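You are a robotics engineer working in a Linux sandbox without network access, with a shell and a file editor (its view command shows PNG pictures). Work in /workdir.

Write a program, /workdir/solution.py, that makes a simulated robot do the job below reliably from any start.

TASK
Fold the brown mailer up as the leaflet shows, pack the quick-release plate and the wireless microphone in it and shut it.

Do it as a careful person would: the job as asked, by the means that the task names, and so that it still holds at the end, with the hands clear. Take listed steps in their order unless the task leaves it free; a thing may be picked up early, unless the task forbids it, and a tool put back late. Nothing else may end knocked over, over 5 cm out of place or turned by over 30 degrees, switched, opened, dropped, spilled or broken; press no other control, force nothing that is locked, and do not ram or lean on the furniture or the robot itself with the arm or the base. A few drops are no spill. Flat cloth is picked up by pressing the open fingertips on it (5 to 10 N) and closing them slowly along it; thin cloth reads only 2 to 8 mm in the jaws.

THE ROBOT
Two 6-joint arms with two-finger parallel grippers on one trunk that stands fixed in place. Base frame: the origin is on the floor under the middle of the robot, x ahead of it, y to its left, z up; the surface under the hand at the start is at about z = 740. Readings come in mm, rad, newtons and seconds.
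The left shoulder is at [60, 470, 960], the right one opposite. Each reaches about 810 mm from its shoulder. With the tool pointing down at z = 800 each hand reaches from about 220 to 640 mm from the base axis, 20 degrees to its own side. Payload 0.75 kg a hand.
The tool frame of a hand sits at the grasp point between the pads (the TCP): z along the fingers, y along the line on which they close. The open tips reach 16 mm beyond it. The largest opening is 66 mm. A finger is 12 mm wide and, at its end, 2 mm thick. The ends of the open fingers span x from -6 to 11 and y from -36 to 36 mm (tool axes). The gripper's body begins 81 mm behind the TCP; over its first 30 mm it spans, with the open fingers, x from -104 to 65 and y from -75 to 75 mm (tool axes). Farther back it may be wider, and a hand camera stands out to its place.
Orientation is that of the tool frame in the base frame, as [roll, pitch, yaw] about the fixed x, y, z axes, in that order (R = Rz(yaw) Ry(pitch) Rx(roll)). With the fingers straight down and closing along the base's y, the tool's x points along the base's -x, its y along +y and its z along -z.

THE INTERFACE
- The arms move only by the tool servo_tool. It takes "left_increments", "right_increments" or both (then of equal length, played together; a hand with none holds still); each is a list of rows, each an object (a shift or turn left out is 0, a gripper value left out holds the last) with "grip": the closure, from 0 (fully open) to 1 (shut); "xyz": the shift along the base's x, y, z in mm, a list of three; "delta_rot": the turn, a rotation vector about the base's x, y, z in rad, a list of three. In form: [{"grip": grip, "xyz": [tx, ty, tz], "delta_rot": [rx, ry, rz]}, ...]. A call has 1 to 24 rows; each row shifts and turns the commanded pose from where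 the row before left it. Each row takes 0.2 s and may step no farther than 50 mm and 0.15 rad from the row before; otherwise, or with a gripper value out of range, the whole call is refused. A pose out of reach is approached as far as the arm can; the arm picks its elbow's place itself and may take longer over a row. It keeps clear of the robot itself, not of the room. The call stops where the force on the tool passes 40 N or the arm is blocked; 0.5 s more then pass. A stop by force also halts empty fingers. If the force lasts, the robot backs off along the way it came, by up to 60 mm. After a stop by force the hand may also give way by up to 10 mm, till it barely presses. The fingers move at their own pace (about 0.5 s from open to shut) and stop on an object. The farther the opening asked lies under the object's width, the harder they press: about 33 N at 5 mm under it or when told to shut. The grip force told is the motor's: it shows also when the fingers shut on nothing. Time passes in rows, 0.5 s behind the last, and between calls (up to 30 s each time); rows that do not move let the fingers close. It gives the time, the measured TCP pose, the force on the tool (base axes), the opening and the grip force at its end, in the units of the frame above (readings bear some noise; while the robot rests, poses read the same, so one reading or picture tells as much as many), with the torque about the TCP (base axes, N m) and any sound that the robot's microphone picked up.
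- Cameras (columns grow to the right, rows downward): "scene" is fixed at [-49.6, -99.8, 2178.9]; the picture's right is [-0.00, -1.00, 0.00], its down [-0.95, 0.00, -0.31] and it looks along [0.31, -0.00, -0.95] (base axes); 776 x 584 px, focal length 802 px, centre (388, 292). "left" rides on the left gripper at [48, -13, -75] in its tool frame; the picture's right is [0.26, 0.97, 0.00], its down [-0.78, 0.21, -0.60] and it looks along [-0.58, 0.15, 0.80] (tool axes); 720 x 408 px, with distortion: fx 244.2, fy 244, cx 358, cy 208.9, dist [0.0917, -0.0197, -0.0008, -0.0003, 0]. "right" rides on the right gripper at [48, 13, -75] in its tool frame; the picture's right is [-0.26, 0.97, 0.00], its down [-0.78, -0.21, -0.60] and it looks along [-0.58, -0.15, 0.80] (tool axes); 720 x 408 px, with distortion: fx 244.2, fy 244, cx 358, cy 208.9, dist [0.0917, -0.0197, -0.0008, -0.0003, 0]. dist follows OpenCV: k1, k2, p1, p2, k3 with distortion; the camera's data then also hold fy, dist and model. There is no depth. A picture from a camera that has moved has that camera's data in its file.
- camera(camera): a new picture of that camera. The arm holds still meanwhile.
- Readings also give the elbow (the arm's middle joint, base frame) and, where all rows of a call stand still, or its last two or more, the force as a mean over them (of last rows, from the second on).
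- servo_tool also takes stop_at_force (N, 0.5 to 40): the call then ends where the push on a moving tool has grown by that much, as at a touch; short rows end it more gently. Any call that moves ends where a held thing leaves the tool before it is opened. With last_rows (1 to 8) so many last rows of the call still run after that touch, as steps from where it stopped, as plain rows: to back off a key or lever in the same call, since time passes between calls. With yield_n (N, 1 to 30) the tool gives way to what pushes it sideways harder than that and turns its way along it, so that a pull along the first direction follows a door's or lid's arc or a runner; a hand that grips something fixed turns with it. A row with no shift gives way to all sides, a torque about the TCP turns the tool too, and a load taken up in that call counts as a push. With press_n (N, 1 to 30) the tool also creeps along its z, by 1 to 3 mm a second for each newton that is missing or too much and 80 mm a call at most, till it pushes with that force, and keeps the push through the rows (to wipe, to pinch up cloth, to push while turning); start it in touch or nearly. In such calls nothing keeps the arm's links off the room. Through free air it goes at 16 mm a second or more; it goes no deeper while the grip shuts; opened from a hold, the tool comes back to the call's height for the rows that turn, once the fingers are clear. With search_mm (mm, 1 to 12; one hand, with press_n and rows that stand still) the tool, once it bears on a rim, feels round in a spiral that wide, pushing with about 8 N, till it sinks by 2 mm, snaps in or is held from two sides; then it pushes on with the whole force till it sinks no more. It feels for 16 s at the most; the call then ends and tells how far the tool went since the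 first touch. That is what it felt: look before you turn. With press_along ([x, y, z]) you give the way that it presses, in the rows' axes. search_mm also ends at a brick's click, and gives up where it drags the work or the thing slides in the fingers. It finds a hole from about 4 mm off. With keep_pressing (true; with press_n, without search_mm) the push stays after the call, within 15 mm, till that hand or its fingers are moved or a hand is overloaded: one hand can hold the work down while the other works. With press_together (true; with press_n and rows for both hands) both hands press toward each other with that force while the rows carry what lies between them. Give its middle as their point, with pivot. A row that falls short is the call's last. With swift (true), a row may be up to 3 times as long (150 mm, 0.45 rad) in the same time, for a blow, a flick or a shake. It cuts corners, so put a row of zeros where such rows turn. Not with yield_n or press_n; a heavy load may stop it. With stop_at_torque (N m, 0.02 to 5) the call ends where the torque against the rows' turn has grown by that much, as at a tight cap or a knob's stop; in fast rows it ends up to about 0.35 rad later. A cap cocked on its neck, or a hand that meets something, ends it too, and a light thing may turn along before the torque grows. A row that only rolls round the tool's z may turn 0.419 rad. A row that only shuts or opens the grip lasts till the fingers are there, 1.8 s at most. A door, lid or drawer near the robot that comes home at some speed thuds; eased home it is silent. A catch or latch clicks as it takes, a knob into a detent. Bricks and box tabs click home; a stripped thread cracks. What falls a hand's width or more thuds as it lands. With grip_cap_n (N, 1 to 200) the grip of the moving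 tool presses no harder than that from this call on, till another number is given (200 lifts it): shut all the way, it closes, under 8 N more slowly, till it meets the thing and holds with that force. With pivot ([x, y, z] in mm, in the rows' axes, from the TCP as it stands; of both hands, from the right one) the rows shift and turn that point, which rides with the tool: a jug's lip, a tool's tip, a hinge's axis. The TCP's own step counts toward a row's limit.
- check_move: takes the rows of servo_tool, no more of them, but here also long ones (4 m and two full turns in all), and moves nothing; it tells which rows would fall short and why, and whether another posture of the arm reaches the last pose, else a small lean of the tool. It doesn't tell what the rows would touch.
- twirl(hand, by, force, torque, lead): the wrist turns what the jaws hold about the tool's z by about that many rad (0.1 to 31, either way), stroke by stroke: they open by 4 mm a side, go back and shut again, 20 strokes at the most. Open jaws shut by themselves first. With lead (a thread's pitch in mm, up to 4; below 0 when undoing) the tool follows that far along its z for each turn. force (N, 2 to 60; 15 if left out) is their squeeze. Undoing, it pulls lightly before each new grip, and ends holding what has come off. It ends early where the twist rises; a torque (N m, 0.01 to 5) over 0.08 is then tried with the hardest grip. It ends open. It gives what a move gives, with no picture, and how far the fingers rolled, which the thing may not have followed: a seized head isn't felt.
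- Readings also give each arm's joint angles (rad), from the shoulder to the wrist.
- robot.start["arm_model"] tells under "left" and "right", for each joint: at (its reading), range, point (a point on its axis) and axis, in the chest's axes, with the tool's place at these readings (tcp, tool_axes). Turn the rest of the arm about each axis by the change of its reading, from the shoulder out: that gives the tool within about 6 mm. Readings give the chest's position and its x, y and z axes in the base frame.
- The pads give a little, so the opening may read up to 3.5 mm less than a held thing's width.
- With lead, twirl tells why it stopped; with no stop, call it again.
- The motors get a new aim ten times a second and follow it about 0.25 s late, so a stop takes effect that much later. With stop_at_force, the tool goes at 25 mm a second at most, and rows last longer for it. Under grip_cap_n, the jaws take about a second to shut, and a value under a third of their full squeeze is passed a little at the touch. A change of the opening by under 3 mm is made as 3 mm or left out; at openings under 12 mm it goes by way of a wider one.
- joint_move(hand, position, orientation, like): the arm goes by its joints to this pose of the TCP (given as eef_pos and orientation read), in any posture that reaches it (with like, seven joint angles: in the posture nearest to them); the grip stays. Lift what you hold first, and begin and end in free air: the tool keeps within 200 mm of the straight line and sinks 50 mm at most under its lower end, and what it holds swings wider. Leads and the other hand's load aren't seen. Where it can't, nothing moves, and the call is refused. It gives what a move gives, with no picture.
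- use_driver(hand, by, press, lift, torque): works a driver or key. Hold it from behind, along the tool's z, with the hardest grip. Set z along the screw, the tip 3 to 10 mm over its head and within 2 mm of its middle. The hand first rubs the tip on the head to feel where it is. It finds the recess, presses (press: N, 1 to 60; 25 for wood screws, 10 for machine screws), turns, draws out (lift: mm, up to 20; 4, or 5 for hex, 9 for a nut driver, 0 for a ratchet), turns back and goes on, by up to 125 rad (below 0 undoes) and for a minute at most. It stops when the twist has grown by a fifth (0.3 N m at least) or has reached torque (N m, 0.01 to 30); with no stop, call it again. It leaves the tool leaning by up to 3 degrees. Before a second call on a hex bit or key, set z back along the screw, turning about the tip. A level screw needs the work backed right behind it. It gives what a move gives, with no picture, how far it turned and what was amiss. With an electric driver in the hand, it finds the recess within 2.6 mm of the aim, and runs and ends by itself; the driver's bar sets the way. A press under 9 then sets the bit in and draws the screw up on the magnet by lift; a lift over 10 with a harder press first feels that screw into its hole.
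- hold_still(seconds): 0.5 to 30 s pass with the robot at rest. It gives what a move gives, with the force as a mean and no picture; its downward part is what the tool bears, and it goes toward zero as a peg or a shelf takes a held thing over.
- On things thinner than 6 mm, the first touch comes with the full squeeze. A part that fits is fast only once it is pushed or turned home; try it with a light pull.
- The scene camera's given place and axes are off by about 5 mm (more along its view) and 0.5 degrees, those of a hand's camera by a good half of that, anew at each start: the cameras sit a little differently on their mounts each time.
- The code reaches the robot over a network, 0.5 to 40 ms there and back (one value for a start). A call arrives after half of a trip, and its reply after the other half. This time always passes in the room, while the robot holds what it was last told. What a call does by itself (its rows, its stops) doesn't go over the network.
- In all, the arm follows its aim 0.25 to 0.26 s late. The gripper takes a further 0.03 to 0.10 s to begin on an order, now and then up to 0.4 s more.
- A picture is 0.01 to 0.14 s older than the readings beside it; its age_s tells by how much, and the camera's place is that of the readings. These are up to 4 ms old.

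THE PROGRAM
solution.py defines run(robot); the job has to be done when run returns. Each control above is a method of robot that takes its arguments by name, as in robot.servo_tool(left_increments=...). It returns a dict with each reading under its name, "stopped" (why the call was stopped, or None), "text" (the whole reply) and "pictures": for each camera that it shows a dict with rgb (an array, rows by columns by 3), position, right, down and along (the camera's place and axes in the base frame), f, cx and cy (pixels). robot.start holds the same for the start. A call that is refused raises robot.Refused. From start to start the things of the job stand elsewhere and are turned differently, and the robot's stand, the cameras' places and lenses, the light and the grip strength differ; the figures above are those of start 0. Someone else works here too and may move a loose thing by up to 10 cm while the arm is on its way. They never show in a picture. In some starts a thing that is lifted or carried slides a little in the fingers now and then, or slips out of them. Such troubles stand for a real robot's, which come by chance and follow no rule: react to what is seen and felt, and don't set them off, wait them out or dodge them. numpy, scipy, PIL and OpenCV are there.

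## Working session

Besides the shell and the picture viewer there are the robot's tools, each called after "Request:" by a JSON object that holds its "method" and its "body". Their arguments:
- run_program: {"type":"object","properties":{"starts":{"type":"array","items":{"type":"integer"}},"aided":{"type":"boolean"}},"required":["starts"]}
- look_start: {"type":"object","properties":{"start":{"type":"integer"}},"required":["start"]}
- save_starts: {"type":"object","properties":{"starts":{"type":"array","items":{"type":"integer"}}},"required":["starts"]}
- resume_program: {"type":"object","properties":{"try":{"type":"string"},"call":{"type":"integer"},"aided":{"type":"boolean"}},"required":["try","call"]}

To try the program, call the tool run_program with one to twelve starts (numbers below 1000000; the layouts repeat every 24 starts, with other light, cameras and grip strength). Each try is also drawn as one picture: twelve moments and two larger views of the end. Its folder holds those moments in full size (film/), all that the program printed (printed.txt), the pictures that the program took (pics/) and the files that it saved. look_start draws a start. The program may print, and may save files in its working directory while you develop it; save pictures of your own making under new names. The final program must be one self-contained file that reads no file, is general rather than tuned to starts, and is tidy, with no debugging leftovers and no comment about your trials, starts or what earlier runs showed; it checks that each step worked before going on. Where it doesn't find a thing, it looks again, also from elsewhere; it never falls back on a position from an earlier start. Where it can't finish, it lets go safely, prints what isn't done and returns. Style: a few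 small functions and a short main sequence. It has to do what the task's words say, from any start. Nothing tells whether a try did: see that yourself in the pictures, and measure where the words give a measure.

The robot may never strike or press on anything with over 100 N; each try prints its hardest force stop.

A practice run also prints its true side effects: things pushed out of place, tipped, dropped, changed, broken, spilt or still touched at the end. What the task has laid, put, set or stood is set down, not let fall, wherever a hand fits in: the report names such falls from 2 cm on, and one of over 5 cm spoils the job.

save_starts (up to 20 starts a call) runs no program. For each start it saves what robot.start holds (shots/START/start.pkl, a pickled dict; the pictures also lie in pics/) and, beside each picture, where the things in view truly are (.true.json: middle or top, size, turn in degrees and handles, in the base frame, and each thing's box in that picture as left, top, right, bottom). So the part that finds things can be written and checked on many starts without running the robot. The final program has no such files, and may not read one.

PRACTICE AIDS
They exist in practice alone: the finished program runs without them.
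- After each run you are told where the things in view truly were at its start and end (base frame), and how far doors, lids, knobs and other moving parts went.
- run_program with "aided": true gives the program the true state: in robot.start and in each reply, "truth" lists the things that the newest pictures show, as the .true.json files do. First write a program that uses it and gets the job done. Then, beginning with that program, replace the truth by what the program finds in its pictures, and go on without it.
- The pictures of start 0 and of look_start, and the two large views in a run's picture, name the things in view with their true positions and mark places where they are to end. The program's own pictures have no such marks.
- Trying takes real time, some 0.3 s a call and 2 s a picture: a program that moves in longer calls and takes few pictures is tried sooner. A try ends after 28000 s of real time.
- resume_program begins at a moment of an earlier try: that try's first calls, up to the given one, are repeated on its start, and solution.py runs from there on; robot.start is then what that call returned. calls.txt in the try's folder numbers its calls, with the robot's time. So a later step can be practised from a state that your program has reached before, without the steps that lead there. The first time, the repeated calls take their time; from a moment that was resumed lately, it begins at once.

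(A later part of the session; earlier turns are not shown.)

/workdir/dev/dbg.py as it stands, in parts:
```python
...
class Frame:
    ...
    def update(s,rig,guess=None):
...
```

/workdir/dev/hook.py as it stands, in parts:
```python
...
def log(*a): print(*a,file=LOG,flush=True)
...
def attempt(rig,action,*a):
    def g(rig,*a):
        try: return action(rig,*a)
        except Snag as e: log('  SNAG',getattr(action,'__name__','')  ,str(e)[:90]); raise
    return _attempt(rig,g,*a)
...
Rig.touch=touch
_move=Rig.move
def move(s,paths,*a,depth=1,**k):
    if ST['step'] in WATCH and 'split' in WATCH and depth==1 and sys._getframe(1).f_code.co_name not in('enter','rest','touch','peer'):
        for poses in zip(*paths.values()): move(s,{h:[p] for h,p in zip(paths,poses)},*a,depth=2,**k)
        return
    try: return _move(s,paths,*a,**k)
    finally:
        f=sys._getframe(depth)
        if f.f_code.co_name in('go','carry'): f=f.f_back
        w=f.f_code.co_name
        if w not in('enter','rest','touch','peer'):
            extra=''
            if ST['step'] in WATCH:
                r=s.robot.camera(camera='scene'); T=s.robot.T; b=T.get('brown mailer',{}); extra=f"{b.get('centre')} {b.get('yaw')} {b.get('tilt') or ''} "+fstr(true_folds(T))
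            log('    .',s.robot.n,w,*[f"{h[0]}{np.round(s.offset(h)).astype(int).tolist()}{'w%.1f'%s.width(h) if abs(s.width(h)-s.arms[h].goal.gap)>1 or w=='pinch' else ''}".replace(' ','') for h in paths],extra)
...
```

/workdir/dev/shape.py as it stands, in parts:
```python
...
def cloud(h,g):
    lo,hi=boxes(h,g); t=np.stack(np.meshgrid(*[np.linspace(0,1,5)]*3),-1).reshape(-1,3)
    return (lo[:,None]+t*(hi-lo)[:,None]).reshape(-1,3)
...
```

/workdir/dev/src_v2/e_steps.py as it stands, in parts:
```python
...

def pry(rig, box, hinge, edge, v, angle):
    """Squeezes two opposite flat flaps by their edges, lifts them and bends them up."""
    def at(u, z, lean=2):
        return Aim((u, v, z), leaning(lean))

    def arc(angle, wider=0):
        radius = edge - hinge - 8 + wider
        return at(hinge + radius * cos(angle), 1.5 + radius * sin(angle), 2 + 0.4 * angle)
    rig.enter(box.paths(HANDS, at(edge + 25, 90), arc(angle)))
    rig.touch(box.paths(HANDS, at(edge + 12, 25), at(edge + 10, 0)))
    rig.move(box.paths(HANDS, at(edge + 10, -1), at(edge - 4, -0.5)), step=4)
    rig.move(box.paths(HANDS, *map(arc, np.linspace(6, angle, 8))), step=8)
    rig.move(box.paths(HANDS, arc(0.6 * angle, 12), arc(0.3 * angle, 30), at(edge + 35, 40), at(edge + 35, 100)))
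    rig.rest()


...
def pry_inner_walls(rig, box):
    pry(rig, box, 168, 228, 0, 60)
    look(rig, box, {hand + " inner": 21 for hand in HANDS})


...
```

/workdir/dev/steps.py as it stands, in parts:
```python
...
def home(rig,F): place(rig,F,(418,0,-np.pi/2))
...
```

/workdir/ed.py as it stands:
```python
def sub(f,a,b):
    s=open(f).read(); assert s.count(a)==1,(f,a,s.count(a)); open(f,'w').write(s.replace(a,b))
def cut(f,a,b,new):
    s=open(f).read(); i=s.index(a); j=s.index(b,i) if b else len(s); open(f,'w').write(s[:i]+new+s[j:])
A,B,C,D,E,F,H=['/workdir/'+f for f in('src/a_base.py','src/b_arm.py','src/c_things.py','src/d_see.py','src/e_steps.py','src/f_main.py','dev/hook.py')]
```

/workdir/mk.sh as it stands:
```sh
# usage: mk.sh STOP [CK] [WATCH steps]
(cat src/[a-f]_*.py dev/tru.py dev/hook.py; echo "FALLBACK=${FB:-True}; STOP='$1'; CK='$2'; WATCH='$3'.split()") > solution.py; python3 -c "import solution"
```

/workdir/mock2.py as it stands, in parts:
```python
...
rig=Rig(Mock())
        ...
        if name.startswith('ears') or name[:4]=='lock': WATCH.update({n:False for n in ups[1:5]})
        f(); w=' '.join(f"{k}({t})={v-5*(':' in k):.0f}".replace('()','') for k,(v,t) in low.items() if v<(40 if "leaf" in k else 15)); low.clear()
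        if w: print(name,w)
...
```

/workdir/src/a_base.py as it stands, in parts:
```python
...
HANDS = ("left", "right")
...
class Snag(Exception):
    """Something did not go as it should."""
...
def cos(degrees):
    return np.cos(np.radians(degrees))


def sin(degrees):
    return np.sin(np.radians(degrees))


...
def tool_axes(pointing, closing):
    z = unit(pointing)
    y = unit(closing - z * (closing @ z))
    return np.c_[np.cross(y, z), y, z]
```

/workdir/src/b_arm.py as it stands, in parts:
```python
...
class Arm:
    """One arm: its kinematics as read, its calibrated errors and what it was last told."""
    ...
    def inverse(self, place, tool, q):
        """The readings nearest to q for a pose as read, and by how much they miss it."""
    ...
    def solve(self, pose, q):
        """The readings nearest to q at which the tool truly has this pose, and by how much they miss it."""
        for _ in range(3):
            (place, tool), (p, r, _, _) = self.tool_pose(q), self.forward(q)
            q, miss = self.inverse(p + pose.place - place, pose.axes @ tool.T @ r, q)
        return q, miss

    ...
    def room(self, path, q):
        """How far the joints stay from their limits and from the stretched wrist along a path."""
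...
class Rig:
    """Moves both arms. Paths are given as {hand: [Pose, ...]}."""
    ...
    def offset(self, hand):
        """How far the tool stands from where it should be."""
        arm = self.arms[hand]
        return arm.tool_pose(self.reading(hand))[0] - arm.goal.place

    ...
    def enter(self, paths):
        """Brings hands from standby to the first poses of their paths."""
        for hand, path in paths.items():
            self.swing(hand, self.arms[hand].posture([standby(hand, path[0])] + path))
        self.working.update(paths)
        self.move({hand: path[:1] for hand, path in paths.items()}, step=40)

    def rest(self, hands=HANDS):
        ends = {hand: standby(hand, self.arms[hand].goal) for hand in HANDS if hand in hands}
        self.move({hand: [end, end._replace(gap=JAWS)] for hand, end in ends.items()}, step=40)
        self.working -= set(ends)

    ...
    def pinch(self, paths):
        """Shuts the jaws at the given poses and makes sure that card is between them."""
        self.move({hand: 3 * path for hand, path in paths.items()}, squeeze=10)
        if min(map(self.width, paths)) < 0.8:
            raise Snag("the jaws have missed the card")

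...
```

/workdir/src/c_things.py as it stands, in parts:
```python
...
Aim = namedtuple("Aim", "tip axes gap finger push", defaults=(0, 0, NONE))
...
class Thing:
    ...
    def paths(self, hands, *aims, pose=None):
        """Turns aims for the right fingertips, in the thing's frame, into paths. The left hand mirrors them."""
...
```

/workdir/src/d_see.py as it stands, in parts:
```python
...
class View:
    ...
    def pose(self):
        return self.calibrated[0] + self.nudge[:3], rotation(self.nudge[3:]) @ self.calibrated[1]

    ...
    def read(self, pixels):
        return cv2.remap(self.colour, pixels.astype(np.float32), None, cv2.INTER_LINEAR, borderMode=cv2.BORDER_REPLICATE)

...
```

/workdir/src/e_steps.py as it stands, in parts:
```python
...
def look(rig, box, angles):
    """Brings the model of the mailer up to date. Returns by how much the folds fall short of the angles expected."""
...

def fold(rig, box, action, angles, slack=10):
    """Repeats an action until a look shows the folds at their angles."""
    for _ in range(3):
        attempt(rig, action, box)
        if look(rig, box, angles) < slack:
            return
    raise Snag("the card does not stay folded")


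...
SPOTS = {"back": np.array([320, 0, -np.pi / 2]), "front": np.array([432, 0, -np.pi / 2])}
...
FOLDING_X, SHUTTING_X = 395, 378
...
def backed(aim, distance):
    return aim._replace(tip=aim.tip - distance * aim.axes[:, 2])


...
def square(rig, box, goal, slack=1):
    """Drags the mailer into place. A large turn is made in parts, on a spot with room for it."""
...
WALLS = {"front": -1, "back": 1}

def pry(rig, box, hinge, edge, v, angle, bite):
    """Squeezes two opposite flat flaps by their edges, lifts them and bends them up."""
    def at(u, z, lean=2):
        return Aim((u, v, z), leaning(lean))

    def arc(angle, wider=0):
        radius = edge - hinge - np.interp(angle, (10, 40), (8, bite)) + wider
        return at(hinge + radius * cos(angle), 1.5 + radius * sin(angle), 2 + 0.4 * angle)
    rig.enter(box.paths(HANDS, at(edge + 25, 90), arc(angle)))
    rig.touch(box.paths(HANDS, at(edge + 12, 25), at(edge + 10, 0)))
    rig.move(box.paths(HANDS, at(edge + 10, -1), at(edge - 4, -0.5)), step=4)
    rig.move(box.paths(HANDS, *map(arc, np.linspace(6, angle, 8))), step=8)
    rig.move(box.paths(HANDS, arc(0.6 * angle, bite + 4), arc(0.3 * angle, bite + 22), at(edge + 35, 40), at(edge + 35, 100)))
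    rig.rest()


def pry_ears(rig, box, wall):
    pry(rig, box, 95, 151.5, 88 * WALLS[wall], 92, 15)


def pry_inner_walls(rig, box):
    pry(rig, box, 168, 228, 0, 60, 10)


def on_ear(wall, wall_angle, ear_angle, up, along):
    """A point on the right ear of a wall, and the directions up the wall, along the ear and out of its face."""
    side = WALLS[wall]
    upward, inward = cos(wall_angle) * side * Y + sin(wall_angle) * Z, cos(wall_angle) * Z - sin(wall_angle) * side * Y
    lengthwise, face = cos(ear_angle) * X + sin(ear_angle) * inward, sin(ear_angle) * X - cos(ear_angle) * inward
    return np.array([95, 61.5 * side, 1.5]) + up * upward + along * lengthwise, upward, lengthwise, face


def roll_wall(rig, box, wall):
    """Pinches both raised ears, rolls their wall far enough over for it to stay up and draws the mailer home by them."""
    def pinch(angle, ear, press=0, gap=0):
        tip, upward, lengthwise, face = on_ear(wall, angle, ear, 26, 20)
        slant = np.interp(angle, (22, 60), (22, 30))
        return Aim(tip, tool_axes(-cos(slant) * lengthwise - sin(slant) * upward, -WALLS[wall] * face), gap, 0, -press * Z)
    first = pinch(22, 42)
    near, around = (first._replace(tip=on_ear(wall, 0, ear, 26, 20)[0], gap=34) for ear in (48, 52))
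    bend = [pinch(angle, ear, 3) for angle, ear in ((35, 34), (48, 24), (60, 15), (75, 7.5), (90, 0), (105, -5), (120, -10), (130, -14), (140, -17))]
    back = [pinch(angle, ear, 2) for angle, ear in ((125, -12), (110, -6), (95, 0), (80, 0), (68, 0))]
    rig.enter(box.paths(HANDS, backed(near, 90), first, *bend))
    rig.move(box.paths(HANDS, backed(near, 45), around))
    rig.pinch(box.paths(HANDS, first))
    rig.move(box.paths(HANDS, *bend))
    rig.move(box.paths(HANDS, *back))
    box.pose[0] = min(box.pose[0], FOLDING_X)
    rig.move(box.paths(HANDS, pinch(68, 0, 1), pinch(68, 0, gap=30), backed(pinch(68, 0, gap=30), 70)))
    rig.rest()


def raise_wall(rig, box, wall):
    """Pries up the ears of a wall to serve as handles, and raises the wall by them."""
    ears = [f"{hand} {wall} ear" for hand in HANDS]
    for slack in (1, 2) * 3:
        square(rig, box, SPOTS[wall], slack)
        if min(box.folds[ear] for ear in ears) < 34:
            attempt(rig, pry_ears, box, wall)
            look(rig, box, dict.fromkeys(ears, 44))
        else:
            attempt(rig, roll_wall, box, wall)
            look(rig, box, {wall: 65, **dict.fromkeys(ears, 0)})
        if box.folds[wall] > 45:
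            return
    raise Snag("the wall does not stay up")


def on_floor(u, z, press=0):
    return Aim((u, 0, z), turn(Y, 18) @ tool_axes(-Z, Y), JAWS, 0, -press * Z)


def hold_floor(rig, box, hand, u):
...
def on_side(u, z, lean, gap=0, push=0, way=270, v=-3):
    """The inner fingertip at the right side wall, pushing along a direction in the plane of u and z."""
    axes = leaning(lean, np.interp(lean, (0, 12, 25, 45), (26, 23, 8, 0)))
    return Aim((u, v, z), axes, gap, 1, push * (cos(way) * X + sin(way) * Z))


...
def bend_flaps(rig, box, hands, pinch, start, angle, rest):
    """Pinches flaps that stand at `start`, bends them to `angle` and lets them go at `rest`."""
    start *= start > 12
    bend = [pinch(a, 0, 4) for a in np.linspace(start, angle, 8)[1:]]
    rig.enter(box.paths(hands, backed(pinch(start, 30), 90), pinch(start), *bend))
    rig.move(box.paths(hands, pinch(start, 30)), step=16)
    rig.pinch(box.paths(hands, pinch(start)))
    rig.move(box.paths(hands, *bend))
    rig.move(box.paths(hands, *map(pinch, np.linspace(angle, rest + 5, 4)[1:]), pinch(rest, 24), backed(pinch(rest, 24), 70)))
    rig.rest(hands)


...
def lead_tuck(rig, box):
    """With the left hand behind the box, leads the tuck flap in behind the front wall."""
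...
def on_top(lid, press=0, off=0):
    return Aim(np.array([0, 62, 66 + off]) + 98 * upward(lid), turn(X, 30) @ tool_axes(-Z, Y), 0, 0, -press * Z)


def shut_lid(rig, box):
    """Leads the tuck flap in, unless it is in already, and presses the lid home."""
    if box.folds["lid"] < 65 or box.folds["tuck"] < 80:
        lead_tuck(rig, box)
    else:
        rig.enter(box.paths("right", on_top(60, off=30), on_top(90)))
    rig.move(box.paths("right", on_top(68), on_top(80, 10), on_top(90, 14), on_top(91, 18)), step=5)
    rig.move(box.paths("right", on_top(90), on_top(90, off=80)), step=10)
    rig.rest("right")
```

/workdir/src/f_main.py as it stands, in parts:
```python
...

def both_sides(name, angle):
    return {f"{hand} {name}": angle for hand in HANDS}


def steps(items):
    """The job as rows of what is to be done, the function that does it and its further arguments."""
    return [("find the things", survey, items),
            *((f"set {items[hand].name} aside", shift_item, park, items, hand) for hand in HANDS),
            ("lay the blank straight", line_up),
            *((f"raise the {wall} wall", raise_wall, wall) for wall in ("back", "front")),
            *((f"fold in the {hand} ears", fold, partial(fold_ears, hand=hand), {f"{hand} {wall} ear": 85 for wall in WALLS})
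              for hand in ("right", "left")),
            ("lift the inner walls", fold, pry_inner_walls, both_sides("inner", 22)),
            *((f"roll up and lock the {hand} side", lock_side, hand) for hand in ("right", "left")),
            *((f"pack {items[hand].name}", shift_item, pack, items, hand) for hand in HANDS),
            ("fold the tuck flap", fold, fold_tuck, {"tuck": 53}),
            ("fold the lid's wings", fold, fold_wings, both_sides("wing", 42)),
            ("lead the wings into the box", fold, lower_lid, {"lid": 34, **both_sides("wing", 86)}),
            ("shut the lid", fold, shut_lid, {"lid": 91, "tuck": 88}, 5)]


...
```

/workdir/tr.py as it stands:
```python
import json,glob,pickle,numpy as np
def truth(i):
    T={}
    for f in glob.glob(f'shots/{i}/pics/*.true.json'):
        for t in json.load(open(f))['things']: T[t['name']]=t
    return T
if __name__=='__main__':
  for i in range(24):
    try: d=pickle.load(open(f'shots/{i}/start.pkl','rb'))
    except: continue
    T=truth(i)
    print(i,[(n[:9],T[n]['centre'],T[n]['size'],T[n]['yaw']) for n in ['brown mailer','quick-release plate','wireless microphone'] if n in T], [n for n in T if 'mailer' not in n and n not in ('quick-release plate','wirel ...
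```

```bash
cd /workdir && cat > /tmp/e1.py <<'EOF'
from ed import *
sub(E,'def pry(rig, box, hinge, edge, v, angle, bite):','def pry(rig, box, hinge, edge, v, angle):')
sub(E,'(10, 40), (8, bite))','(10, 40), (8, 10))')
sub(E,'arc(0.6 * angle, bite + 4), arc(0.3 * angle, bite + 22)','arc(0.6 * angle, 14), arc(0.3 * angle, 32)')
sub(E,'88 * WALLS[wall], 92, 15)','88 * WALLS[wall], 50)')
sub(E,'168, 228, 0, 60, 10)','168, 228, 0, 60)')
cut(E,'def roll_wall(','def on_floor(','''def roll_wall(rig, box, wall):
    """Bends up the lifted ears of a wall, takes them as handles and rolls the wall far enough over for it to stay up."""
    def nip(ear, gap=0):
        tip, _, lengthwise, face = on_ear(wall, 0, ear, 24, 34)
        return Aim(tip, tool_axes(-lengthwise, -WALLS[wall] * face), gap)

    def hold(angle, ear, press=0, gap=0):
        tip, upward, lengthwise, face = on_ear(wall, angle, ear, 26, 20)
        slant = np.interp(angle, (22, 60), (22, 30))
        return Aim(tip, tool_axes(-cos(slant) * lengthwise - sin(slant) * upward, -WALLS[wall] * face), gap, 0, -press * Z)
    under, first = nip(40, 50), hold(22, 42)
    before, around = under._replace(tip=under.tip + (23, 0, 6)), first._replace(tip=on_ear(wall, 0, 52, 26, 20)[0], gap=34)
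    bend = [hold(angle, ear, 3) for angle, ear in ((35, 34), (48, 24), (60, 15), (75, 7.5), (90, 0), (105, -5), (120, -10), (130, -14), (140, -17))]
    back = [hold(angle, ear, 2) for angle, ear in ((125, -12), (110, -6), (95, 0), (80, 0), (68, 0))]
    rig.enter(box.paths(HANDS, backed(before, 60), under, nip(88), first, *bend))
    rig.move(box.paths(HANDS, before, under), step=8)
    rig.pinch(box.paths(HANDS, nip(40)))
    rig.move(box.paths(HANDS, *map(nip, (56, 72, 88, 88, 70, 52)), nip(47, 34), around))
    rig.pinch(box.paths(HANDS, first))
    rig.move(box.paths(HANDS, *bend))
    rig.move(box.paths(HANDS, *back))
    box.pose[0] = min(box.pose[0], FOLDING_X)
    rig.move(box.paths(HANDS, hold(68, 0, 1), hold(68, 0, gap=30), backed(hold(68, 0, gap=30), 70)))
    rig.rest()


def raise_wall(rig, box, wall):
    """Pries the ears of a wall off the table and raises the wall by them."""
    ears = [f"{hand} {wall} ear" for hand in HANDS]
    for slack in (1, 2) * 3:
        square(rig, box, SPOTS[wall], slack)
        if min(box.folds[ear] for ear in ears) < 11:
            attempt(rig, pry_ears, box, wall)
            look(rig, box, dict.fromkeys(ears, 22))
        else:
            attempt(rig, roll_wall, box, wall)
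            look(rig, box, {wall: 65, **dict.fromkeys(ears, 0)})
        if box.folds[wall] > 45:
            return
    raise Snag("the wall does not stay up")


''')
cut(E,'def shut_lid(',None,'''def press_lid(rig, box):
    """Leads the tuck flap in, unless it is in already, and presses the lid home."""
    if box.folds["lid"] < 65 or box.folds["tuck"] < 80:
        lead_tuck(rig, box)
    else:
        rig.enter(box.paths("right", on_top(60, off=30), on_top(90)))
    rig.move(box.paths("right", on_top(68), on_top(80, 10), on_top(90, 14), on_top(91, 18)), step=5)
    rig.move(box.paths("right", on_top(90), on_top(90, off=80)), step=10)
    rig.rest("right")


def shut_lid(rig, box):
    """Only the tuck flap inside the box keeps the lid level, so a level lid is a shut one."""
    for _ in range(3):
        attempt(rig, press_lid, box)
        box.folds["tuck"] = 88
        if look(rig, box, {"lid": 91}) < 5:
            return
        look(rig, box, {"tuck": 53, "lid": box.folds["lid"]})
    raise Snag("the lid does not stay shut")
''')
sub(F,'("shut the lid", fold, shut_lid, {"lid": 91, "tuck": 88}, 5)]','("shut the lid", shut_lid)]')
sub(E,'def fold(rig, box, action, angles, slack=10):','def fold(rig, box, action, angles):')
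sub(E,'if look(rig, box, angles) < slack:','if look(rig, box, angles) < 10:')
EOF
python3 /tmp/e1.py 2>&1 || PYTHONPATH=. python3 /tmp/e1.py; timeout 500 python3 mock2.py 13 front
```

```text
survey leafr(14.b0@[ 618. -286.  969.])=31
parkR leafr(14.a1@[ 493. -320.  754.])=8
back lowl=12 liml(J6)=0 lowr=12 limr(J6)=0 leafr(14.dummy@[ 519. -238.  820.])=20
front lowl=8 liml(J6)=0 lowr=8 limr(J6)=0 l:lid(rail)=-4 l:left wing(dummy)=-20 r:lid(rail)=-4 r:right wing(dummy)=-20
time 268 calls 153 pics 70
```

```bash
cd /workdir && cat > /tmp/m.py <<'EOF'
import sys; sys.argv=['x','13']
__name__='m'
exec(open('/workdir/mock2.py').read())
_mv=Rig.move
def mv(s,paths,*a,**k):
    _mv(s,paths,*a,**k)
    if ON: print(sys._getframe(1).f_code.co_name,s.arms['right'].q.round(2)*10,' '.join(f"{k}({t})={v-5*(':' in k):.0f}".replace('()','') for k,(v,t) in low.items() if v<15 and k[0]!='l' and k[-1]!='l' or v<15 and k in('limr','lowr')));low.clear()
Rig.move=mv; ON=False
box.pose[:]=SPOTS['back']; rig.rest(); ON=True; roll_wall(rig,box,'back'); box.folds['back']=57; box.pose[:]=SPOTS['front']; WATCH.update({n:False for n in ['back','lid','tuck','left wing','right wing']}); print(); roll_wall(rig,box,'front')
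print(rig.arms['right'].limits)
EOF
python3 /tmp/m.py
```

```text
enter [ 3.2  5.1 20.3 13.4  8.4 -7.6] 
roll_wall [ 4.8  6.8 19.  15.1  7.5 -8. ] 
pinch [ 4.8  6.8 19.  15.1  7.5 -8. ] 
roll_wall [ 5.2  7.3 17.3 11.9  7.9 -7.4] 
pinch [ 5.2  7.  17.7 11.9  7.8 -7.5] 
roll_wall [  6.1   6.4  22.1  22.9   8.2 -30.5] lowr=12 limr(J6)=0
roll_wall [  4.3   8.   18.1  14.8  10.5 -20.9] lowr=13 limr(J6)=0
roll_wall [  2.8   6.9  18.7  13.4  11.4 -20.6] 
rest [  4.4   0.1  21.7  12.6  11.3 -16.1] 

enter [ 3.9  3.9 22.8 15.3  7.9 22. ] 
roll_wall [ 5.8  5.9 21.4 17.6  7.1 21.1] 
pinch [ 5.8  5.9 21.4 17.6  7.1 21.1] 
roll_wall [ 7.   5.5 21.6 19.5  5.1 23.3] limr(J6)=0
pinch [ 6.8  5.4 21.4 18.9  5.1 23.8] 
roll_wall [ 4.4  7.9 17.8 14.  10.3 30.5] lowr=13 limr(J6)=0
roll_wall [ 5.8  6.7 22.1 22.4  9.1 29.3] lowr=8 limr(J6)=0
roll_wall [ 4.8  4.8 25.1 22.  10.  28.4] lowr=8 limr(J6)=14
rest [ 4.4  0.1 21.7 14.6  7.9 30.5] limr(J6)=0
[[-3.1  3.1]
 [-1.8  1.2]
 [ 0.   3.1]
 [-3.1  3.1]
 [-1.8  2.2]
 [-3.1  3.1]]
```

```bash
cd /workdir && cat > /tmp/m.py <<'EOF'
import sys; sys.argv=['x','13']
__name__='m'
exec(open('/workdir/mock2.py').read())
_po=Arm.posture
def po(s,path):
    if s is rig.arms['right']:
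        seeds = (np.r_[s.q[:3], wrist] for wrist in product((-1.5, 1.5), (1, -1), (-2, 0, 2)))
        found = {tuple(q.round(1)): q for q, miss in (s.solve(path[0], seed) for seed in seeds) if miss < 1}
        for q in found.values():
            print('cand',(q*10).round(),s.room(path,q))
            for p in path[1:]:
                q,m=s.inverse(*p[:2],q); print('   ',(q*10).round(1)[3:],round(m),end='')
            print()
    return _po(s,path)
Arm.posture=po
box.pose[:]=SPOTS['back']; rig.rest(); ON=True; roll_wall(rig,box,'back'); box.folds['back']=57; box.pose[:]=SPOTS['front']; WATCH.update({n:False for n in ['back','lid','tuck','left wing','right wing']}); print(); roll_wall(rig,box,'front')
EOF
python3 /tmp/m.py
```

```text
cand [ 4.  0. 22. 11.  9. -3.] -1.0
    [13.4  8.4 -7.6] 0    [15.1  7.5 -8. ] 0    [ 0.3 10.2  7.9] 0    [11.9  7.8 -7.5] 0    [ 14.2   7.6 -11.9] 0    [ 15.7   8.2 -16.1] 0    [ 16.    8.8 -19.1] 0    [ 17.1   8.9 -23. ] 0    [ 17.8   9.  -26.5] 0    [ 19.    8.7 -30.2] 0    [ 20.5   8.4 -30.5] 58    [ 21.4   8.2 -30.5] 99    [ 22.9   8.2 -30.5] 144
cand [  4.   0.  22. -20.  -9.  29.] -1.0
    [-18.   -8.4  23.8] 0    [-16.3  -7.5  23.4] 0    [-30.5  -9.9  30.5] 170    [-19.5  -7.8  23.9] 0    [-17.2  -7.6  19.5] 0    [-15.7  -8.2  15.3] 0    [-15.4  -8.8  12.3] 0    [-14.3  -8.9   8.4] 0    [-13.7  -9.    4.9] 0    [-12.4  -8.7   1.2] 0    [-10.9  -8.4  -2.5] 0    [-10.   -8.2  -5. ] 0    [-8.5 -8.3 -7.8] 0

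cand [  4.   0.  22. -20.  -9.  -3.] -1.0
    [-16.2  -7.9  -9.4] 0    [-13.8  -7.1 -10.3] 0    [-30.5  -9.    9. ] 8    [-12.6  -5.1  -7.6] 0    [-13.3  -6.5  -5.3] 0    [-12.8  -7.6  -3.7] 0    [-12.2  -8.1  -1.9] 0    [-12.9  -8.7   1.3] 0    [-13.3  -9.    4.6] 0    [-14.5  -9.2   8.2] 0    [-15.8  -9.6  12. ] 0    [-16.6  -9.8  14.5] 0    [-17.4 -10.3  16.9] 0
cand [ 4.  0. 22. 11.  9. 29.] -1.0
    [15.3  7.9 22. ] 0    [17.6  7.1 21.1] 0    [ 0.3  9.  30.5] 197    [18.9  5.1 23.8] 0    [18.1  6.5 26.1] 0    [18.7  7.6 27.7] 0    [19.2  8.1 29.6] 0    [18.6  8.7 30.5] 38    [18.1  9.  30.5] 94    [16.9  9.2 30.5] 157    [15.7  9.6 30.5] 219    [14.9  9.8 30.5] 258    [14.  10.3 30.5] 295
```

```bash
cd /workdir && cat > /tmp/e1.py <<'EOF'
from ed import *
cut(E,'def roll_wall(','def on_floor(','''def bend_ears(rig, box, wall):
    """Slips a finger under each lifted ear of a wall, pinches the ears and bends them up."""
    def pinch(angle, gap=0):
        tip, _, lengthwise, face = on_ear(wall, 0, angle, 24, 34)
        return Aim(tip, tool_axes(-lengthwise, -face), gap)
    around = pinch(40, 50)
    before = around._replace(tip=around.tip + (23, 0, 6))
    rig.enter(box.paths(HANDS, backed(before, 60), around, pinch(90)))
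    rig.move(box.paths(HANDS, before, around), step=8)
    rig.pinch(box.paths(HANDS, pinch(40)))
    rig.move(box.paths(HANDS, *map(pinch, (56, 72, 90, 90, 70, 52)), pinch(46, 30), backed(pinch(46, 30), 70)))
    rig.rest()


def roll_wall(rig, box, wall):
    """Pinches both raised ears, rolls their wall far enough over for it to stay up and draws the mailer home by them."""
    def pinch(angle, ear, press=0, gap=0):
        tip, upward, lengthwise, face = on_ear(wall, angle, ear, 26, 20)
        slant = np.interp(angle, (22, 60), (22, 30))
        return Aim(tip, tool_axes(-cos(slant) * lengthwise - sin(slant) * upward, -WALLS[wall] * face), gap, 0, -press * Z)
    first = pinch(22, 42)
    near, around = (first._replace(tip=on_ear(wall, 0, ear, 26, 20)[0], gap=34) for ear in (48, 52))
    bend = [pinch(angle, ear, 3) for angle, ear in ((35, 34), (48, 24), (60, 15), (75, 7.5), (90, 0), (105, -5), (120, -10), (130, -14), (140, -17))]
    back = [pinch(angle, ear, 2) for angle, ear in ((125, -12), (110, -6), (95, 0), (80, 0), (68, 0))]
    rig.enter(box.paths(HANDS, backed(near, 90), first, *bend))
    rig.move(box.paths(HANDS, backed(near, 45), around))
    rig.pinch(box.paths(HANDS, first))
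    rig.move(box.paths(HANDS, *bend))
    rig.move(box.paths(HANDS, *back))
    box.pose[0] = min(box.pose[0], FOLDING_X)
    rig.move(box.paths(HANDS, pinch(68, 0, 1), pinch(68, 0, gap=30), backed(pinch(68, 0, gap=30), 70)))
    rig.rest()


def raise_wall(rig, box, wall):
    """Bends up the ears of a wall to serve as handles, and raises the wall by them."""
    ears = [f"{hand} {wall} ear" for hand in HANDS]
    square(rig, box, SPOTS[wall])
    for _ in range(8):
        lowest = min(box.folds[ear] for ear in ears)
        if lowest < 33:
            attempt(rig, pry_ears if lowest < 11 else bend_ears, box, wall)
            look(rig, box, dict.fromkeys(ears, 30))
        else:
            attempt(rig, roll_wall, box, wall)
            look(rig, box, {wall: 65, **dict.fromkeys(ears, 0)})
        if box.folds[wall] > 45:
            return
        square(rig, box, SPOTS[wall], 3)
    raise Snag("the wall does not stay up")


''')
sub(E,'''    bend = [pinch(a, 0, 4) for a in np.linspace(start, angle, 8)[1:]]''','''    bend = [pinch(a, 0, 4) for a in np.linspace(start, angle, 8)[1:]]''')
EOF
PYTHONPATH=. python3 /tmp/e1.py; timeout 500 python3 mock2.py 13 front; sed -i 's/roll_wall(rig,box,\(.back.\|.front.\))/bend_ears(rig,box,\1); roll_wall(rig,box,\1)/g' /tmp/m.py; python3 /tmp/m.py
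```

```text
survey leafr(14.b0@[ 618. -286.  969.])=31
parkR leafr(14.a1@[ 493. -320.  754.])=8
cand [ 4.  0. 22. 11.  9. -3.] 0.4612184203307236
    [13.4  8.4 -7.6] 0    [15.1  7.5 -8. ] 0    [ 0.  10.7  8.2] 0
cand [  4.   0.  22. -20.  -9.  29.] -1.0
    [-18.   -8.4  23.8] 0    [-16.3  -7.5  23.4] 0    [-30.5 -10.1  30.5] 173
cand [ 4.  0. 22.  9. 10. -5.] -1.0
    [10.4  9.2 -6.8] 0    [11.9  7.8 -7.5] 0    [ 14.2   7.6 -11.9] 0    [ 15.7   8.2 -16.1] 0    [ 16.    8.8 -19.1] 0    [ 17.1   8.9 -23. ] 0    [ 17.8   9.  -26.5] 0    [ 19.    8.7 -30.2] 0    [ 20.5   8.4 -30.5] 58    [ 21.4   8.2 -30.5] 99    [ 22.9   8.2 -30.5] 144
cand [  4.   0.  22. -22. -10.  27.] 0.47737261623037064
    [-21.   -9.2  24.6] 0    [-19.5  -7.8  23.9] 0    [-17.2  -7.6  19.5] 0    [-15.7  -8.2  15.3] 0    [-15.4  -8.8  12.3] 0    [-14.3  -8.9   8.4] 0    [-13.7  -9.    4.9] 0    [-12.4  -8.7   1.2] 0    [-10.9  -8.4  -2.5] 0    [-10.   -8.2  -5. ] 0    [-8.5 -8.3 -7.8] 0

cand [ 4.  0. 22. 11.  9. -3.] 0.39050331674623995
    [15.   8.  -9.2] 0    [ 17.3   7.2 -10. ] 0    [0.  9.6 9.1] 0
cand [  4.   0.  22. -20.  -9.  29.] -1.0
    [-16.4  -8.   22.2] 0    [-14.1  -7.2  21.4] 0    [-30.5  -9.1  30.5] 190
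cand [  4.   0.  22. -21.  -8.   1.] 0.40826192404091
    [-15.1  -5.5  -5.9] 0    [-12.6  -5.1  -7.6] 0    [-13.3  -6.5  -5.3] 0    [-12.8  -7.6  -3.7] 0    [-12.2  -8.1  -1.9] 0    [-12.9  -8.7   1.3] 0    [-13.3  -9.    4.6] 0    [-14.5  -9.2   8.2] 0    [-15.8  -9.6  12. ] 0    [-16.6  -9.8  14.5] 0    [-17.4 -10.3  16.9] 0Traceback (most recent call last):
  File "/workdir/mock2.py", line 73, in <module>
    f(); w=' '.join(f"{k}({t})={v-5*(':' in k):.0f}".replace('()','') for k,(v,t) in low.items() if v<(40 if "leaf" in k else 15)); low.clear()
    ~^^
  File "/workdir/mock2.py", line 68, in <lambda>
    f=lambda: (step(rig,box,*args),name in('packR','lockR') and tour(rig,SURVEY))
               ~~~~^^^^^^^^^^^^^^^
  File "<string>", line 982, in raise_wall
Snag: the wall does not stay up
```

```bash
cd /workdir && cat > /tmp/e1.py <<'EOF'
from ed import *
cut(E,'    ears = [f"{hand} {wall} ear" for hand in HANDS]','    raise Snag("the wall does not stay up")','''    ears = partial(both_sides, wall + " ear")
    stages = ((33, roll_wall, {wall: 65, **ears(0)}), (11, bend_ears, ears(43)), (-90, pry_ears, ears(22)))
    for slack in (1, 2, 2, 2) * 2:
        square(rig, box, SPOTS[wall], slack)
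        action, angles = next(stage for least, *stage in stages if min(box.folds[ear] for ear in ears(0)) > least)
        attempt(rig, action, box, wall)
        look(rig, box, angles)
        if box.folds[wall] > 45:
            return
''')
cut(F,'def both_sides(','def steps(','')
sub(E,'def pry(rig,','''def both_sides(name, angle):
    return {f"{hand} {name}": angle for hand in HANDS}


def pry(rig,''')
EOF
PYTHONPATH=. python3 /tmp/e1.py; timeout 500 python3 mock2.py 13 front
cat > dev/var.py <<'EOF'
def roll_over(rig, box, hand):
    def go(*stages, **pace):
        rig.move(box.paths(hand, *(on_side(*stage) for stage in stages)), **pace)
    k=(int(abs(rig.robot.start['left_eef_pos'][0])*10)+(hand=='left'))%3; target,force=((None,22),(81,24),(79,26))[k]; log('  variant',hand,target,force)
    go((84, 88, 30, 0, 3, 205), (91, 79, 15, 0, 4, 205), (91, 79, 15, 44, 4, 205), step=6, squeeze=4)
    z=79
    for _ in range(3 if target else 0):
        excess=z+rig.offset(hand)[2]-target
        if excess<0.7: break
        z-=excess; go((91+.7*(79-z),z,15,44,4,205),step=2)
    log('  tip z %.1f aim %.1f'%(z+rig.offset(hand)[2],z))
    drop=(84-target)/2 if target else 0
    go((88+drop, 77-drop, 15, 44, 14, 220), (84+drop, 73-drop, 12, 44, force, 228), step=2.5)
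    go((80, 68, 8, 44, 18, 232), (72, 58, 4, 40, 11, 245), (67, 45, 0, 36, 7, 260), (68, 32, 0, 34, 4), (69, 21, 0, 33, 2), step=5)
EOF
sed -i 's#dev/tru.py dev/hook.py#dev/tru.py $VAR dev/hook.py#' mk.sh
python3 - <<'EOF'
import sys; sys.path.insert(0,'/workdir')
from ed import *
sub(H,"""    if ST['step'] in WATCH and 'split' in WATCH and depth==1 and sys._getframe(1).f_code.co_name not in('enter','rest','touch','peer'):""","""    if depth==1 and 'split' in WATCH and who(2) in WATCH:""")
sub(H,"""        f=sys._getframe(depth)
        if f.f_code.co_name in('go','carry'): f=f.f_back
        w=f.f_code.co_name
""","""        w=who(depth+1)
""")
sub(H,"if ST['step'] in WATCH:\n","if ST['step'] in WATCH or w in WATCH:\n")
sub(H,"_move=Rig.move\n","""def who(n):
    f=sys._getframe(n)
    return (f.f_back if f.f_code.co_name in('go','carry') else f).f_code.co_name
_move=Rig.move
""")
EOF
grep -n "split" dev/hook.py
```

```text
survey leafr(14.b0@[ 618. -286.  969.])=31
parkR leafr(14.a1@[ 493. -320.  754.])=8
back lowl=6 lowr=6 leafr(14.dummy@[ 519. -238.  820.])=20
front lowl=6 lowr=6 leafr(14.rail@[ 471. -230.  777.])=33 l:lid(rail)=-4 l:left wing(dummy)=-20 r:lid(rail)=-4 r:right wing(dummy)=-20
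time 305 calls 177 pics 80
78:    if depth==1 and 'split' in WATCH and who(2) in WATCH:
96:            n=pickle.load(open('/workdir/runs/'+c,'rb'))['n']; L=[l.split() for l in open('/workdir/runs/'+c.split('/')[0]+'/log.txt') if l[0] in '#E']
98:        ck=min(CK.split(','),key=gap); log('from',ck,gap(ck)); D=pickle.load(open('/workdir/runs/'+ck,'rb')); spy.start=D['start']; RIG=rig=Rig(spy); rig.reply=robot.start; spy.n=D['n']; ST.update(D['ST']); first=D['i']+1; rig.certainty=D['certainty']; rig.post.errors=D['post']
103:    for i,(name,(_,step,*args)) in enumerate(zip('survey parkL parkR line back front earsR earsL inner lockR lockL packL packR tuck wings lower shut'.split(),steps(items))):
109:        if name in STOP.split(): break
```

```bash
cd /workdir && cat dev/shape.py | head -30; cat > /tmp/m2.py <<'EOF'
import sys; sys.argv=['x','13']
__name__='m'
exec(open('/workdir/mock2.py').read())
box.pose[:]=SPOTS['back']
for el,gap,al in ((40,50,34),(42,50,34),(43,52,34)):
    tip,_,l,f=on_ear('back',0,el,24,al); P=box.paths('right',Aim(tip,tool_axes(-l,-f),gap))['right'][0]
    c=shape.cloud('right',1-gap/66)@P.axes.T+P.place; print(el,[(n,round(c[i*125:i*125+125,2].min()-740)) for i,n in enumerate(shape.NAMES)])
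EOF
python3 /tmp/m2.py
```

```text
import numpy as np
def boxes(h,g):
    o=33*(1-g); s=-13 if h=='left' else 13; B=[]
    for k in(-1,1):
        for a,b,x0,x1,y in((0,10,-3,11,5),(10,25,-8,14,11),(25,45,-13,18,19),(45,90,-22,23,26)): B.append((x0,x1,min(k*o,k*(o+y)),max(k*o,k*(o+y)),a,b))
    B+=[(-22,22,-75,75,90,122),(22,66,s-15,s+15,91,115),(-40,30,-35,35,120,165),(-65,-40,-20,20,130,150),(-110,-62,-25,25,112,165),(-35,35,-35,35,165,230)]
    B=np.array(B,float); return np.c_[B[:,0],B[:,2],16-B[:,5]],np.c_[B[:,1],B[:,3],16-B[:,4]]
def cloud(h,g):
    lo,hi=boxes(h,g); t=np.stack(np.meshgrid(*[np.linspace(0,1,5)]*3),-1).reshape(-1,3)
    return (lo[:,None]+t*(hi-lo)[:,None]).reshape(-1,3)
def dist(h,g,p,R,P,body=False):
    lo,hi=boxes(h,g)
    if body: lo,hi=lo[8:],hi[8:]
    pass; Q=((P-p)@R)[:,None]; d=np.maximum(lo-Q,Q-hi)
    return (np.linalg.norm(np.maximum(d,0),axis=2)+np.minimum(d.max(2),0)).min()
NAMES='a0 a1 a2 a3 b0 b1 b2 b3 rail cam body neck dummy wrist'.split()
def who(h,g,p,R,P,body=False):
    lo,hi=boxes(h,g); Q=((P-p)@R)[:,None]; d=np.maximum(lo-Q,Q-hi); D=np.linalg.norm(np.maximum(d,0),axis=2)+np.minimum(d.max(2),0)
    if body: D[:,:8]=999
    i,j=np.unravel_index(D.argmin(),D.shape); return D[i,j],i,NAMES[j]
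40 [('a0', 0), ('a1', 2), ('a2', 6), ('a3', 13), ('b0', 43), ('b1', 49), ('b2', 59), ('b3', 71), ('rail', 24), ('cam', 80), ('body', 74), ('neck', 92), ('dummy', 76), ('wrist', 103)]
42 [('a0', 2), ('a1', 4), ('a2', 8), ('a3', 16), ('b0', 43), ('b1', 50), ('b2', 60), ('b3', 73), ('rail', 29), ('cam', 84), ('body', 79), ('neck', 96), ('dummy', 81), ('wrist', 109)]
43 [('a0', 2), ('a1', 4), ('a2', 9), ('a3', 17), ('b0', 44), ('b1', 51), ('b2', 61), ('b3', 74), ('rail', 31), ('cam', 85), ('body', 81), ('neck', 99), ('dummy', 83), ('wrist', 112)]
```

```bash
cd /workdir && python3 - <<'EOF'
from ed import *
sub(E,"around = pinch(40, 50)","around = pinch(43, 50)")
sub(E,"(23, 0, 6)","(25, 0, 3)")
sub(E,"rig.pinch(box.paths(HANDS, pinch(40)))","rig.pinch(box.paths(HANDS, pinch(43)))")
EOF
VAR=dev/var.py FB=False sh mk.sh "" "" "roll_over split" && timeout 550 python3 smoke.py 0 1 2>&1 | tail -5; grep -c roll_over /tmp/smoke/log.txt; grep 'roll_over\|variant\|tip z' /tmp/smoke/log.txt | head -20
```

```text
   ! 556  click, click
   ! 563  click, click
   ! 574  click, click
END call 575 t 420
calls 420
22
  variant right 81 24
    . 359 roll_over r[3,8,13]w8.0 None None  
    . 361 roll_over r[-4,5,-7]w8.0 None None  
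    . 363 roll_over r[-1,3,7] None None  
    . 365 roll_over r[-5,-2,-11] None None  
  tip z 62.7 aim 73.5
    . 367 roll_over r[-10,11,-9] None None  
    . 369 roll_over r[-17,15,-14] None None  
    . 371 roll_over r[-13,10,-14] None None  
    . 373 roll_over r[-8,2,-14] None None  
    . 375 roll_over r[-5,-2,-14] None None  
    . 377 roll_over r[-1,-3,-12] None None  
    . 379 roll_over r[0,-2,-10]w45.0 None None  
  variant left 79 26
    . 415 roll_over l[3,-8,14]w8.0 None None  
    . 417 roll_over l[-4,-5,-7]w8.0 None None  
    . 419 roll_over l[-1,-3,8] None None  
    . 421 roll_over l[-5,2,-11] None None  
  tip z 60.1 aim 71.3
    . 423 roll_over l[-11,-11,-10] None None  
```

Request:
{"method": "run_program", "body": {"starts": [57,61,68,49,51,55,58,56,60,62,63,64], "aided": true}}

```text
start 57: the program ran to its end; ended at 961 s after 590 calls; force stops 0; side effects: none; picture: runs/072_start57/film.png
truly, at the start (base frame, mm): brown mailer middle [364.0, -14.0, 741.0], turned -54.0 degrees; quick-release plate middle [484.0, 354.0, 748.0], turned -145.0 degrees; brown mailer inside top [367.0, -12.0, 743.0], turned -54.0 degrees; wireless microphone middle [557.0, -251.0, 749.0], turned -14.0 degrees; brown mailer left back ear middle [367.0, 139.0, 741.0], turned to 0.0 degrees (shut 90.0, open 0.0); brown mailer left lid wing middle [450.0, 183.0, 741.0], turned to 0.0 degrees (shut 90.0, open 0.0); brown mailer left wall top middle [268.0, 120.0, 741.0], turned to 0.0 degrees (shut 90.0, open 0.0); brown mailer left inner wall middle [248.0, 148.0, 741.0], turned to 0.0 degrees (shut 90.0, open 0.0); brown mailer left outer wall middle [288.0, 91.0, 741.0], turned to 0.0 degrees (shut 90.0, open 0.0); brown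 mailer back wall middle [439.0, 40.0, 741.0], turned to -0.0 degrees (shut 90.0, open 0.0); brown mailer lid middle [514.0, 93.0, 741.0], turned to -0.0 degrees (shut 90.0, open 0.0); brown mailer left front ear middle [218.0, 32.0, 741.0], turned to -0.0 degrees (shut 90.0, open 0.0); brown mailer tuck flap middle [585.0, 144.0, 741.0], turned to -0.0 degrees (shut 90.0, open 0.0); brown mailer front wall middle [288.0, -68.0, 741.0], turned to 0.0 degrees (shut 90.0, open 0.0); brown mailer right lid wing middle [579.0, 4.0, 741.0], turned to 0.0 degrees (shut 90.0, open 0.0); brown mailer right back ear middle [509.0, -60.0, 741.0], turned to 0.0 degrees (shut 90.0, open 0.0)
truly, at the end (base frame, mm): brown mailer left wall top middle [361.0, 98.0, 805.0], turned to 79.8 degrees (shut 90.0, open 0.0); brown mailer right wall top middle [354.0, -93.0, 805.0], turned to 87.1 degrees (shut 90.0, open 0.0); brown mailer left outer wall middle [361.0, 101.0, 773.0], turned to 89.6 degrees (shut 90.0, open 0.0); brown mailer right outer wall middle [354.0, -96.0, 773.0], turned to 89.6 degrees (shut 90.0, open 0.0); brown mailer left inner wall middle [361.0, 94.0, 775.0], turned to 99.5 degrees (shut 90.0, open 0.0); brown mailer left lid wing middle [361.0, 90.0, 779.0], turned to 89.1 degrees (shut 90.0, open 0.0); brown mailer right inner wall middle [354.0, -89.0, 774.0], turned to 92.2 degrees (shut 90.0, open 0.0); brown mailer right lid wing middle [355.0, -85.0, 779.0], turned to 89.0 degrees (shut 90.0, open 0.0); brown mailer lid middle [358.0, 3.0, 802.0], turned to 91.5 degrees (shut 90.0, open 0.0); brown mailer front wall middle [296.0, 5.0, 773.0], turned to 89.2 degrees (shut 90.0, open 0.0); brown mailer tuck flap middle [299.0, 5.0, 772.0], turned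 to 88.1 degrees (shut 90.0, open 0.0); brown mailer back wall middle [419.0, 1.0, 773.0], turned to 90.7 degrees (shut 90.0, open 0.0); leaflet middle [770.0, -341.0, 873.0], turned -101.0 degrees
truly, parts that move: brown mailer left back ear turns from 90 (shut) to 0 (open) degrees: 0 at the start, -16.5 to 165.6 on the way, 89.6 at the end; brown mailer left lid wing turns from 90 (shut) to 0 (open) degrees: 0 at the start, 0 to 106.5 on the way, 89.1 at the end; brown mailer left wall top turns from 90 (shut) to 0 (open) degrees: 0 at the start, 0 to 98.5 on the way, 79.8 at the end; brown mailer left inner wall turns from 90 (shut) to 0 (open) degrees: 0 at the start, 0 to 110.1 on the way, 99.5 at the end; brown mailer left outer wall turns from 90 (shut) to 0 (open) degrees: 0 at the start, -0.1 to 90.4 on the way, 89.6 at the end; brown mailer back wall turns from 90 (shut) to 0 (open) degrees: -0 at the start, -0.2 to 138.7 on the way, 90.7 at the end; brown mailer lid turns from 90 (shut) to 0 (open) degrees: -0 at the start, -1.1 to 91.5 on the way, 91.5 at the end; brown mailer left front ear turns from 90 (shut) to 0 (open) degrees: -0 at the start, -16.5 to 170.2 on the way, 89.6 at the end

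start 61: the program ran to its end; ended at 794 s after 501 calls; force stops 1, the hardest at 40 N; side effects: none; picture: runs/072_start61/film.png
truly, at the start (base frame, mm): brown mailer middle [287.0, -17.0, 741.0], turned -85.0 degrees; quick-release plate middle [507.0, 217.0, 748.0], turned 1.0 degrees; brown mailer inside top [291.0, -17.0, 743.0], turned -85.0 degrees; wireless microphone middle [451.0, -298.0, 749.0], turned 132.0 degrees; brown mailer right inner wall middle [305.0, -215.0, 741.0], turned to 0.0 degrees (shut 90.0, open 0.0); brown mailer right wall top middle [302.0, -181.0, 741.0], turned to 0.0 degrees (shut 90.0, open 0.0); brown mailer right back ear middle [389.0, -131.0, 741.0], turned to 0.0 degrees (shut 90.0, open 0.0); brown mailer right outer wall middle [298.0, -146.0, 741.0], turned to 0.0 degrees (shut 90.0, open 0.0); brown mailer left back ear middle [367.0, 113.0, 741.0], turned to 0.0 degrees (shut 90.0, open 0.0); brown mailer left outer wall middle [275.0, 113.0, 741.0], turned to 0.0 degrees (shut 90.0, open 0.0); brown mailer left wall top middle [272.0, 147.0, 741.0], turned to 0.0 degrees (shut 90.0, open 0.0); brown mailer left inner wall middle [269.0, 181.0, 741.0], turned to 0.0 degrees (shut 90.0, open 0.0); brown mailer right lid wing middle [481.0, -110.0, 741.0], turned to 0.0 degrees (shut 90.0, open 0.0); brown mailer left lid wing middle [461.0, 110.0, 741.0], turned to 0.0 degrees (shut 90.0, open 0.0); brown mailer left front ear middle [184.0, 97.0, 741.0], turned to -0.0 degrees (shut 90.0, open 0.0); brown mailer back wall middle [380.0, -9.0, 741.0], turned to -0.0 degrees (shut 90.0, open 0.0)
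truly, at the end (base frame, mm): brown mailer middle [368.0, 7.0, 741.0], turned -100.0 degrees; quick-release plate middle [388.0, 433.0, 748.0], turned -33.0 degrees; brown mailer inside top [372.0, 6.0, 743.0], turned -100.0 degrees; wireless microphone middle [392.0, -428.0, 749.0], turned -147.0 degrees; brown mailer left inner wall middle [401.0, 201.0, 754.0], turned to 21.5 degrees (shut 90.0, open 0.0); brown mailer right inner wall middle [342.0, -141.0, 792.0], turned to 68.4 degrees (shut 90.0, open 0.0); brown mailer right wall top middle [340.0, -152.0, 762.0], turned to 31.6 degrees (shut 90.0, open 0.0); brown mailer left wall top middle [396.0, 169.0, 742.0], turned to 0.5 degrees (shut 90.0, open 0.0); brown mailer left front ear middle [340.0, 109.0, 779.0], turned to 86.4 degrees (shut 90.0, open 0.0); brown mailer left outer wall middle [390.0, 135.0, 742.0], turned to 0.6 degrees (shut 90.0, open 0.0); brown mailer right outer wall middle [346.0, -120.0, 750.0], turned to 16.4 degrees (shut 90.0, open 0.0); brown mailer right lid wing middle [461.0, -122.0, 854.0], turned to 0.3 degrees (shut 90.0, open 0.0); brown mailer right back ear middle [400.0, -98.0, 780.0], turned to 83.5 degrees (shut 90.0, open 0.0); brown mailer right front ear middle [307.0, -81.0, 779.0], turned to 87.4 degrees (shut 90.0, open 0.0); brown mailer left back ear middle [433.0, 95.0, 780.0], turned to 83.4 degrees (shut 90.0, open 0.0); brown mailer left lid wing middle [498.0, 96.0, 854.0], turned to 0.7 degrees (shut 90.0, open 0.0)
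truly, parts that move: brown mailer right inner wall turns from 90 (shut) to 0 (open) degrees: 0 at the start, 0 to 121.4 on the way, 68.4 at the end; brown mailer right wall top turns from 90 (shut) to 0 (open) degrees: 0 at the start, 0 to 60.3 on the way, 31.6 at the end; brown mailer right back ear turns from 90 (shut) to 0 (open) degrees: 0 at the start, -16.9 to 165.1 on the way, 83.5 at the end; brown mailer right outer wall turns from 90 (shut) to 0 (open) degrees: 0 at the start, -0.2 to 91.6 on the way, 16.4 at the end; brown mailer left back ear turns from 90 (shut) to 0 (open) degrees: 0 at the start, -17 to 164.7 on the way, 83.4 at the end; brown mailer left outer wall turns from 90 (shut) to 0 (open) degrees: 0 at the start, -0.1 to 0.9 on the way, 0.6 at the end; brown mailer left wall top turns from 90 (shut) to 0 (open) degrees: 0 at the start, 0 to 10.2 on the way, 0.5 at the end; brown mailer left inner wall turns from 90 (shut) to 0 (open) degrees: 0 at the start, 0 to 51.3 on the way, 21.5 at the end
Backing off: stopped in row 7 (right hand): the force on the tool passed its limit at 40 N (the readings are from after the stop); the commanded pose is now the measured one
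Backing off: the side has not rolled over
Backing off: the side has not rolled over
FAIL lockR the side does not lock

start 68: the program ran to its end; ended at 764 s after 482 calls; force stops 0; side effects: return box front is still touched; picture: runs/072_start68/film.png
truly, at the start (base frame, mm): brown mailer middle [373.0, -49.0, 741.0], turned 161.0 degrees; quick-release plate middle [310.0, 246.0, 748.0], turned -78.0 degrees; brown mailer inside top [371.0, -53.0, 743.0], turned 161.0 degrees; wireless microphone middle [484.0, -358.0, 749.0], turned 75.0 degrees; brown mailer right front ear middle [287.0, 77.0, 741.0], turned to -0.0 degrees (shut 90.0, open 0.0); brown mailer front wall middle [403.0, 38.0, 741.0], turned to 0.0 degrees (shut 90.0, open 0.0); brown mailer lid middle [313.0, -224.0, 741.0], turned to -0.0 degrees (shut 90.0, open 0.0); brown mailer back wall middle [342.0, -137.0, 741.0], turned to -0.0 degrees (shut 90.0, open 0.0); brown mailer left lid wing middle [417.0, -261.0, 741.0], turned to 0.0 degrees (shut 90.0, open 0.0); brown mailer left back ear middle [459.0, -176.0, 741.0], turned to 0.0 degrees (shut 90.0, open 0.0); brown mailer right outer wall middle [250.0, -7.0, 741.0], turned to 0.0 degrees (shut 90.0, open 0.0); brown mailer right wall top middle [217.0, 4.0, 741.0], turned to 0.0 degrees (shut 90.0, open 0.0); brown mailer tuck flap middle [284.0, -307.0, 741.0], turned to -0.0 degrees (shut 90.0, open 0.0); brown mailer right inner wall middle [184.0, 15.0, 741.0], turned to 0.0 degrees (shut 90.0, open 0.0); brown mailer right lid wing middle [208.0, -189.0, 741.0], turned to 0.0 degrees (shut 90.0, open 0.0); brown mailer left outer wall middle [496.0, -91.0, 741.0], turned to 0.0 degrees (shut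 90.0, open 0.0)
truly, at the end (base frame, mm): brown mailer middle [273.0, -251.0, 803.0], turned -96.0 degrees; quick-release plate middle [396.0, 427.0, 748.0], turned 147.0 degrees; wireless microphone middle [398.0, -440.0, 749.0], turned -145.0 degrees; brown mailer right front ear middle [292.0, -349.0, 836.0], turned to 89.6 degrees (shut 90.0, open 0.0); brown mailer right wall top middle [326.0, -353.0, 803.0], turned to 84.1 degrees (shut 90.0, open 0.0); brown mailer right outer wall middle [294.0, -353.0, 803.0], turned to 89.6 degrees (shut 90.0, open 0.0); brown mailer front wall middle [304.0, -255.0, 864.0], turned to 91.2 degrees (shut 90.0, open 0.0); brown mailer right lid wing middle [384.0, -374.0, 742.0], turned to 0.2 degrees (shut 90.0, open 0.0); brown mailer lid middle [395.0, -264.0, 742.0], turned to -0.0 degrees (shut 90.0, open 0.0); brown mailer tuck flap middle [482.0, -273.0, 742.0], turned to 0.1 degrees (shut 90.0, open 0.0); brown mailer left lid wing middle [408.0, -155.0, 742.0], turned to -0.0 degrees (shut 90.0, open 0.0); brown mailer left inner wall middle [306.0, -57.0, 803.0], turned to 22.9 degrees (shut 90.0, open 0.0); leaflet middle [707.0, -413.0, 873.0], turned -88.0 degrees
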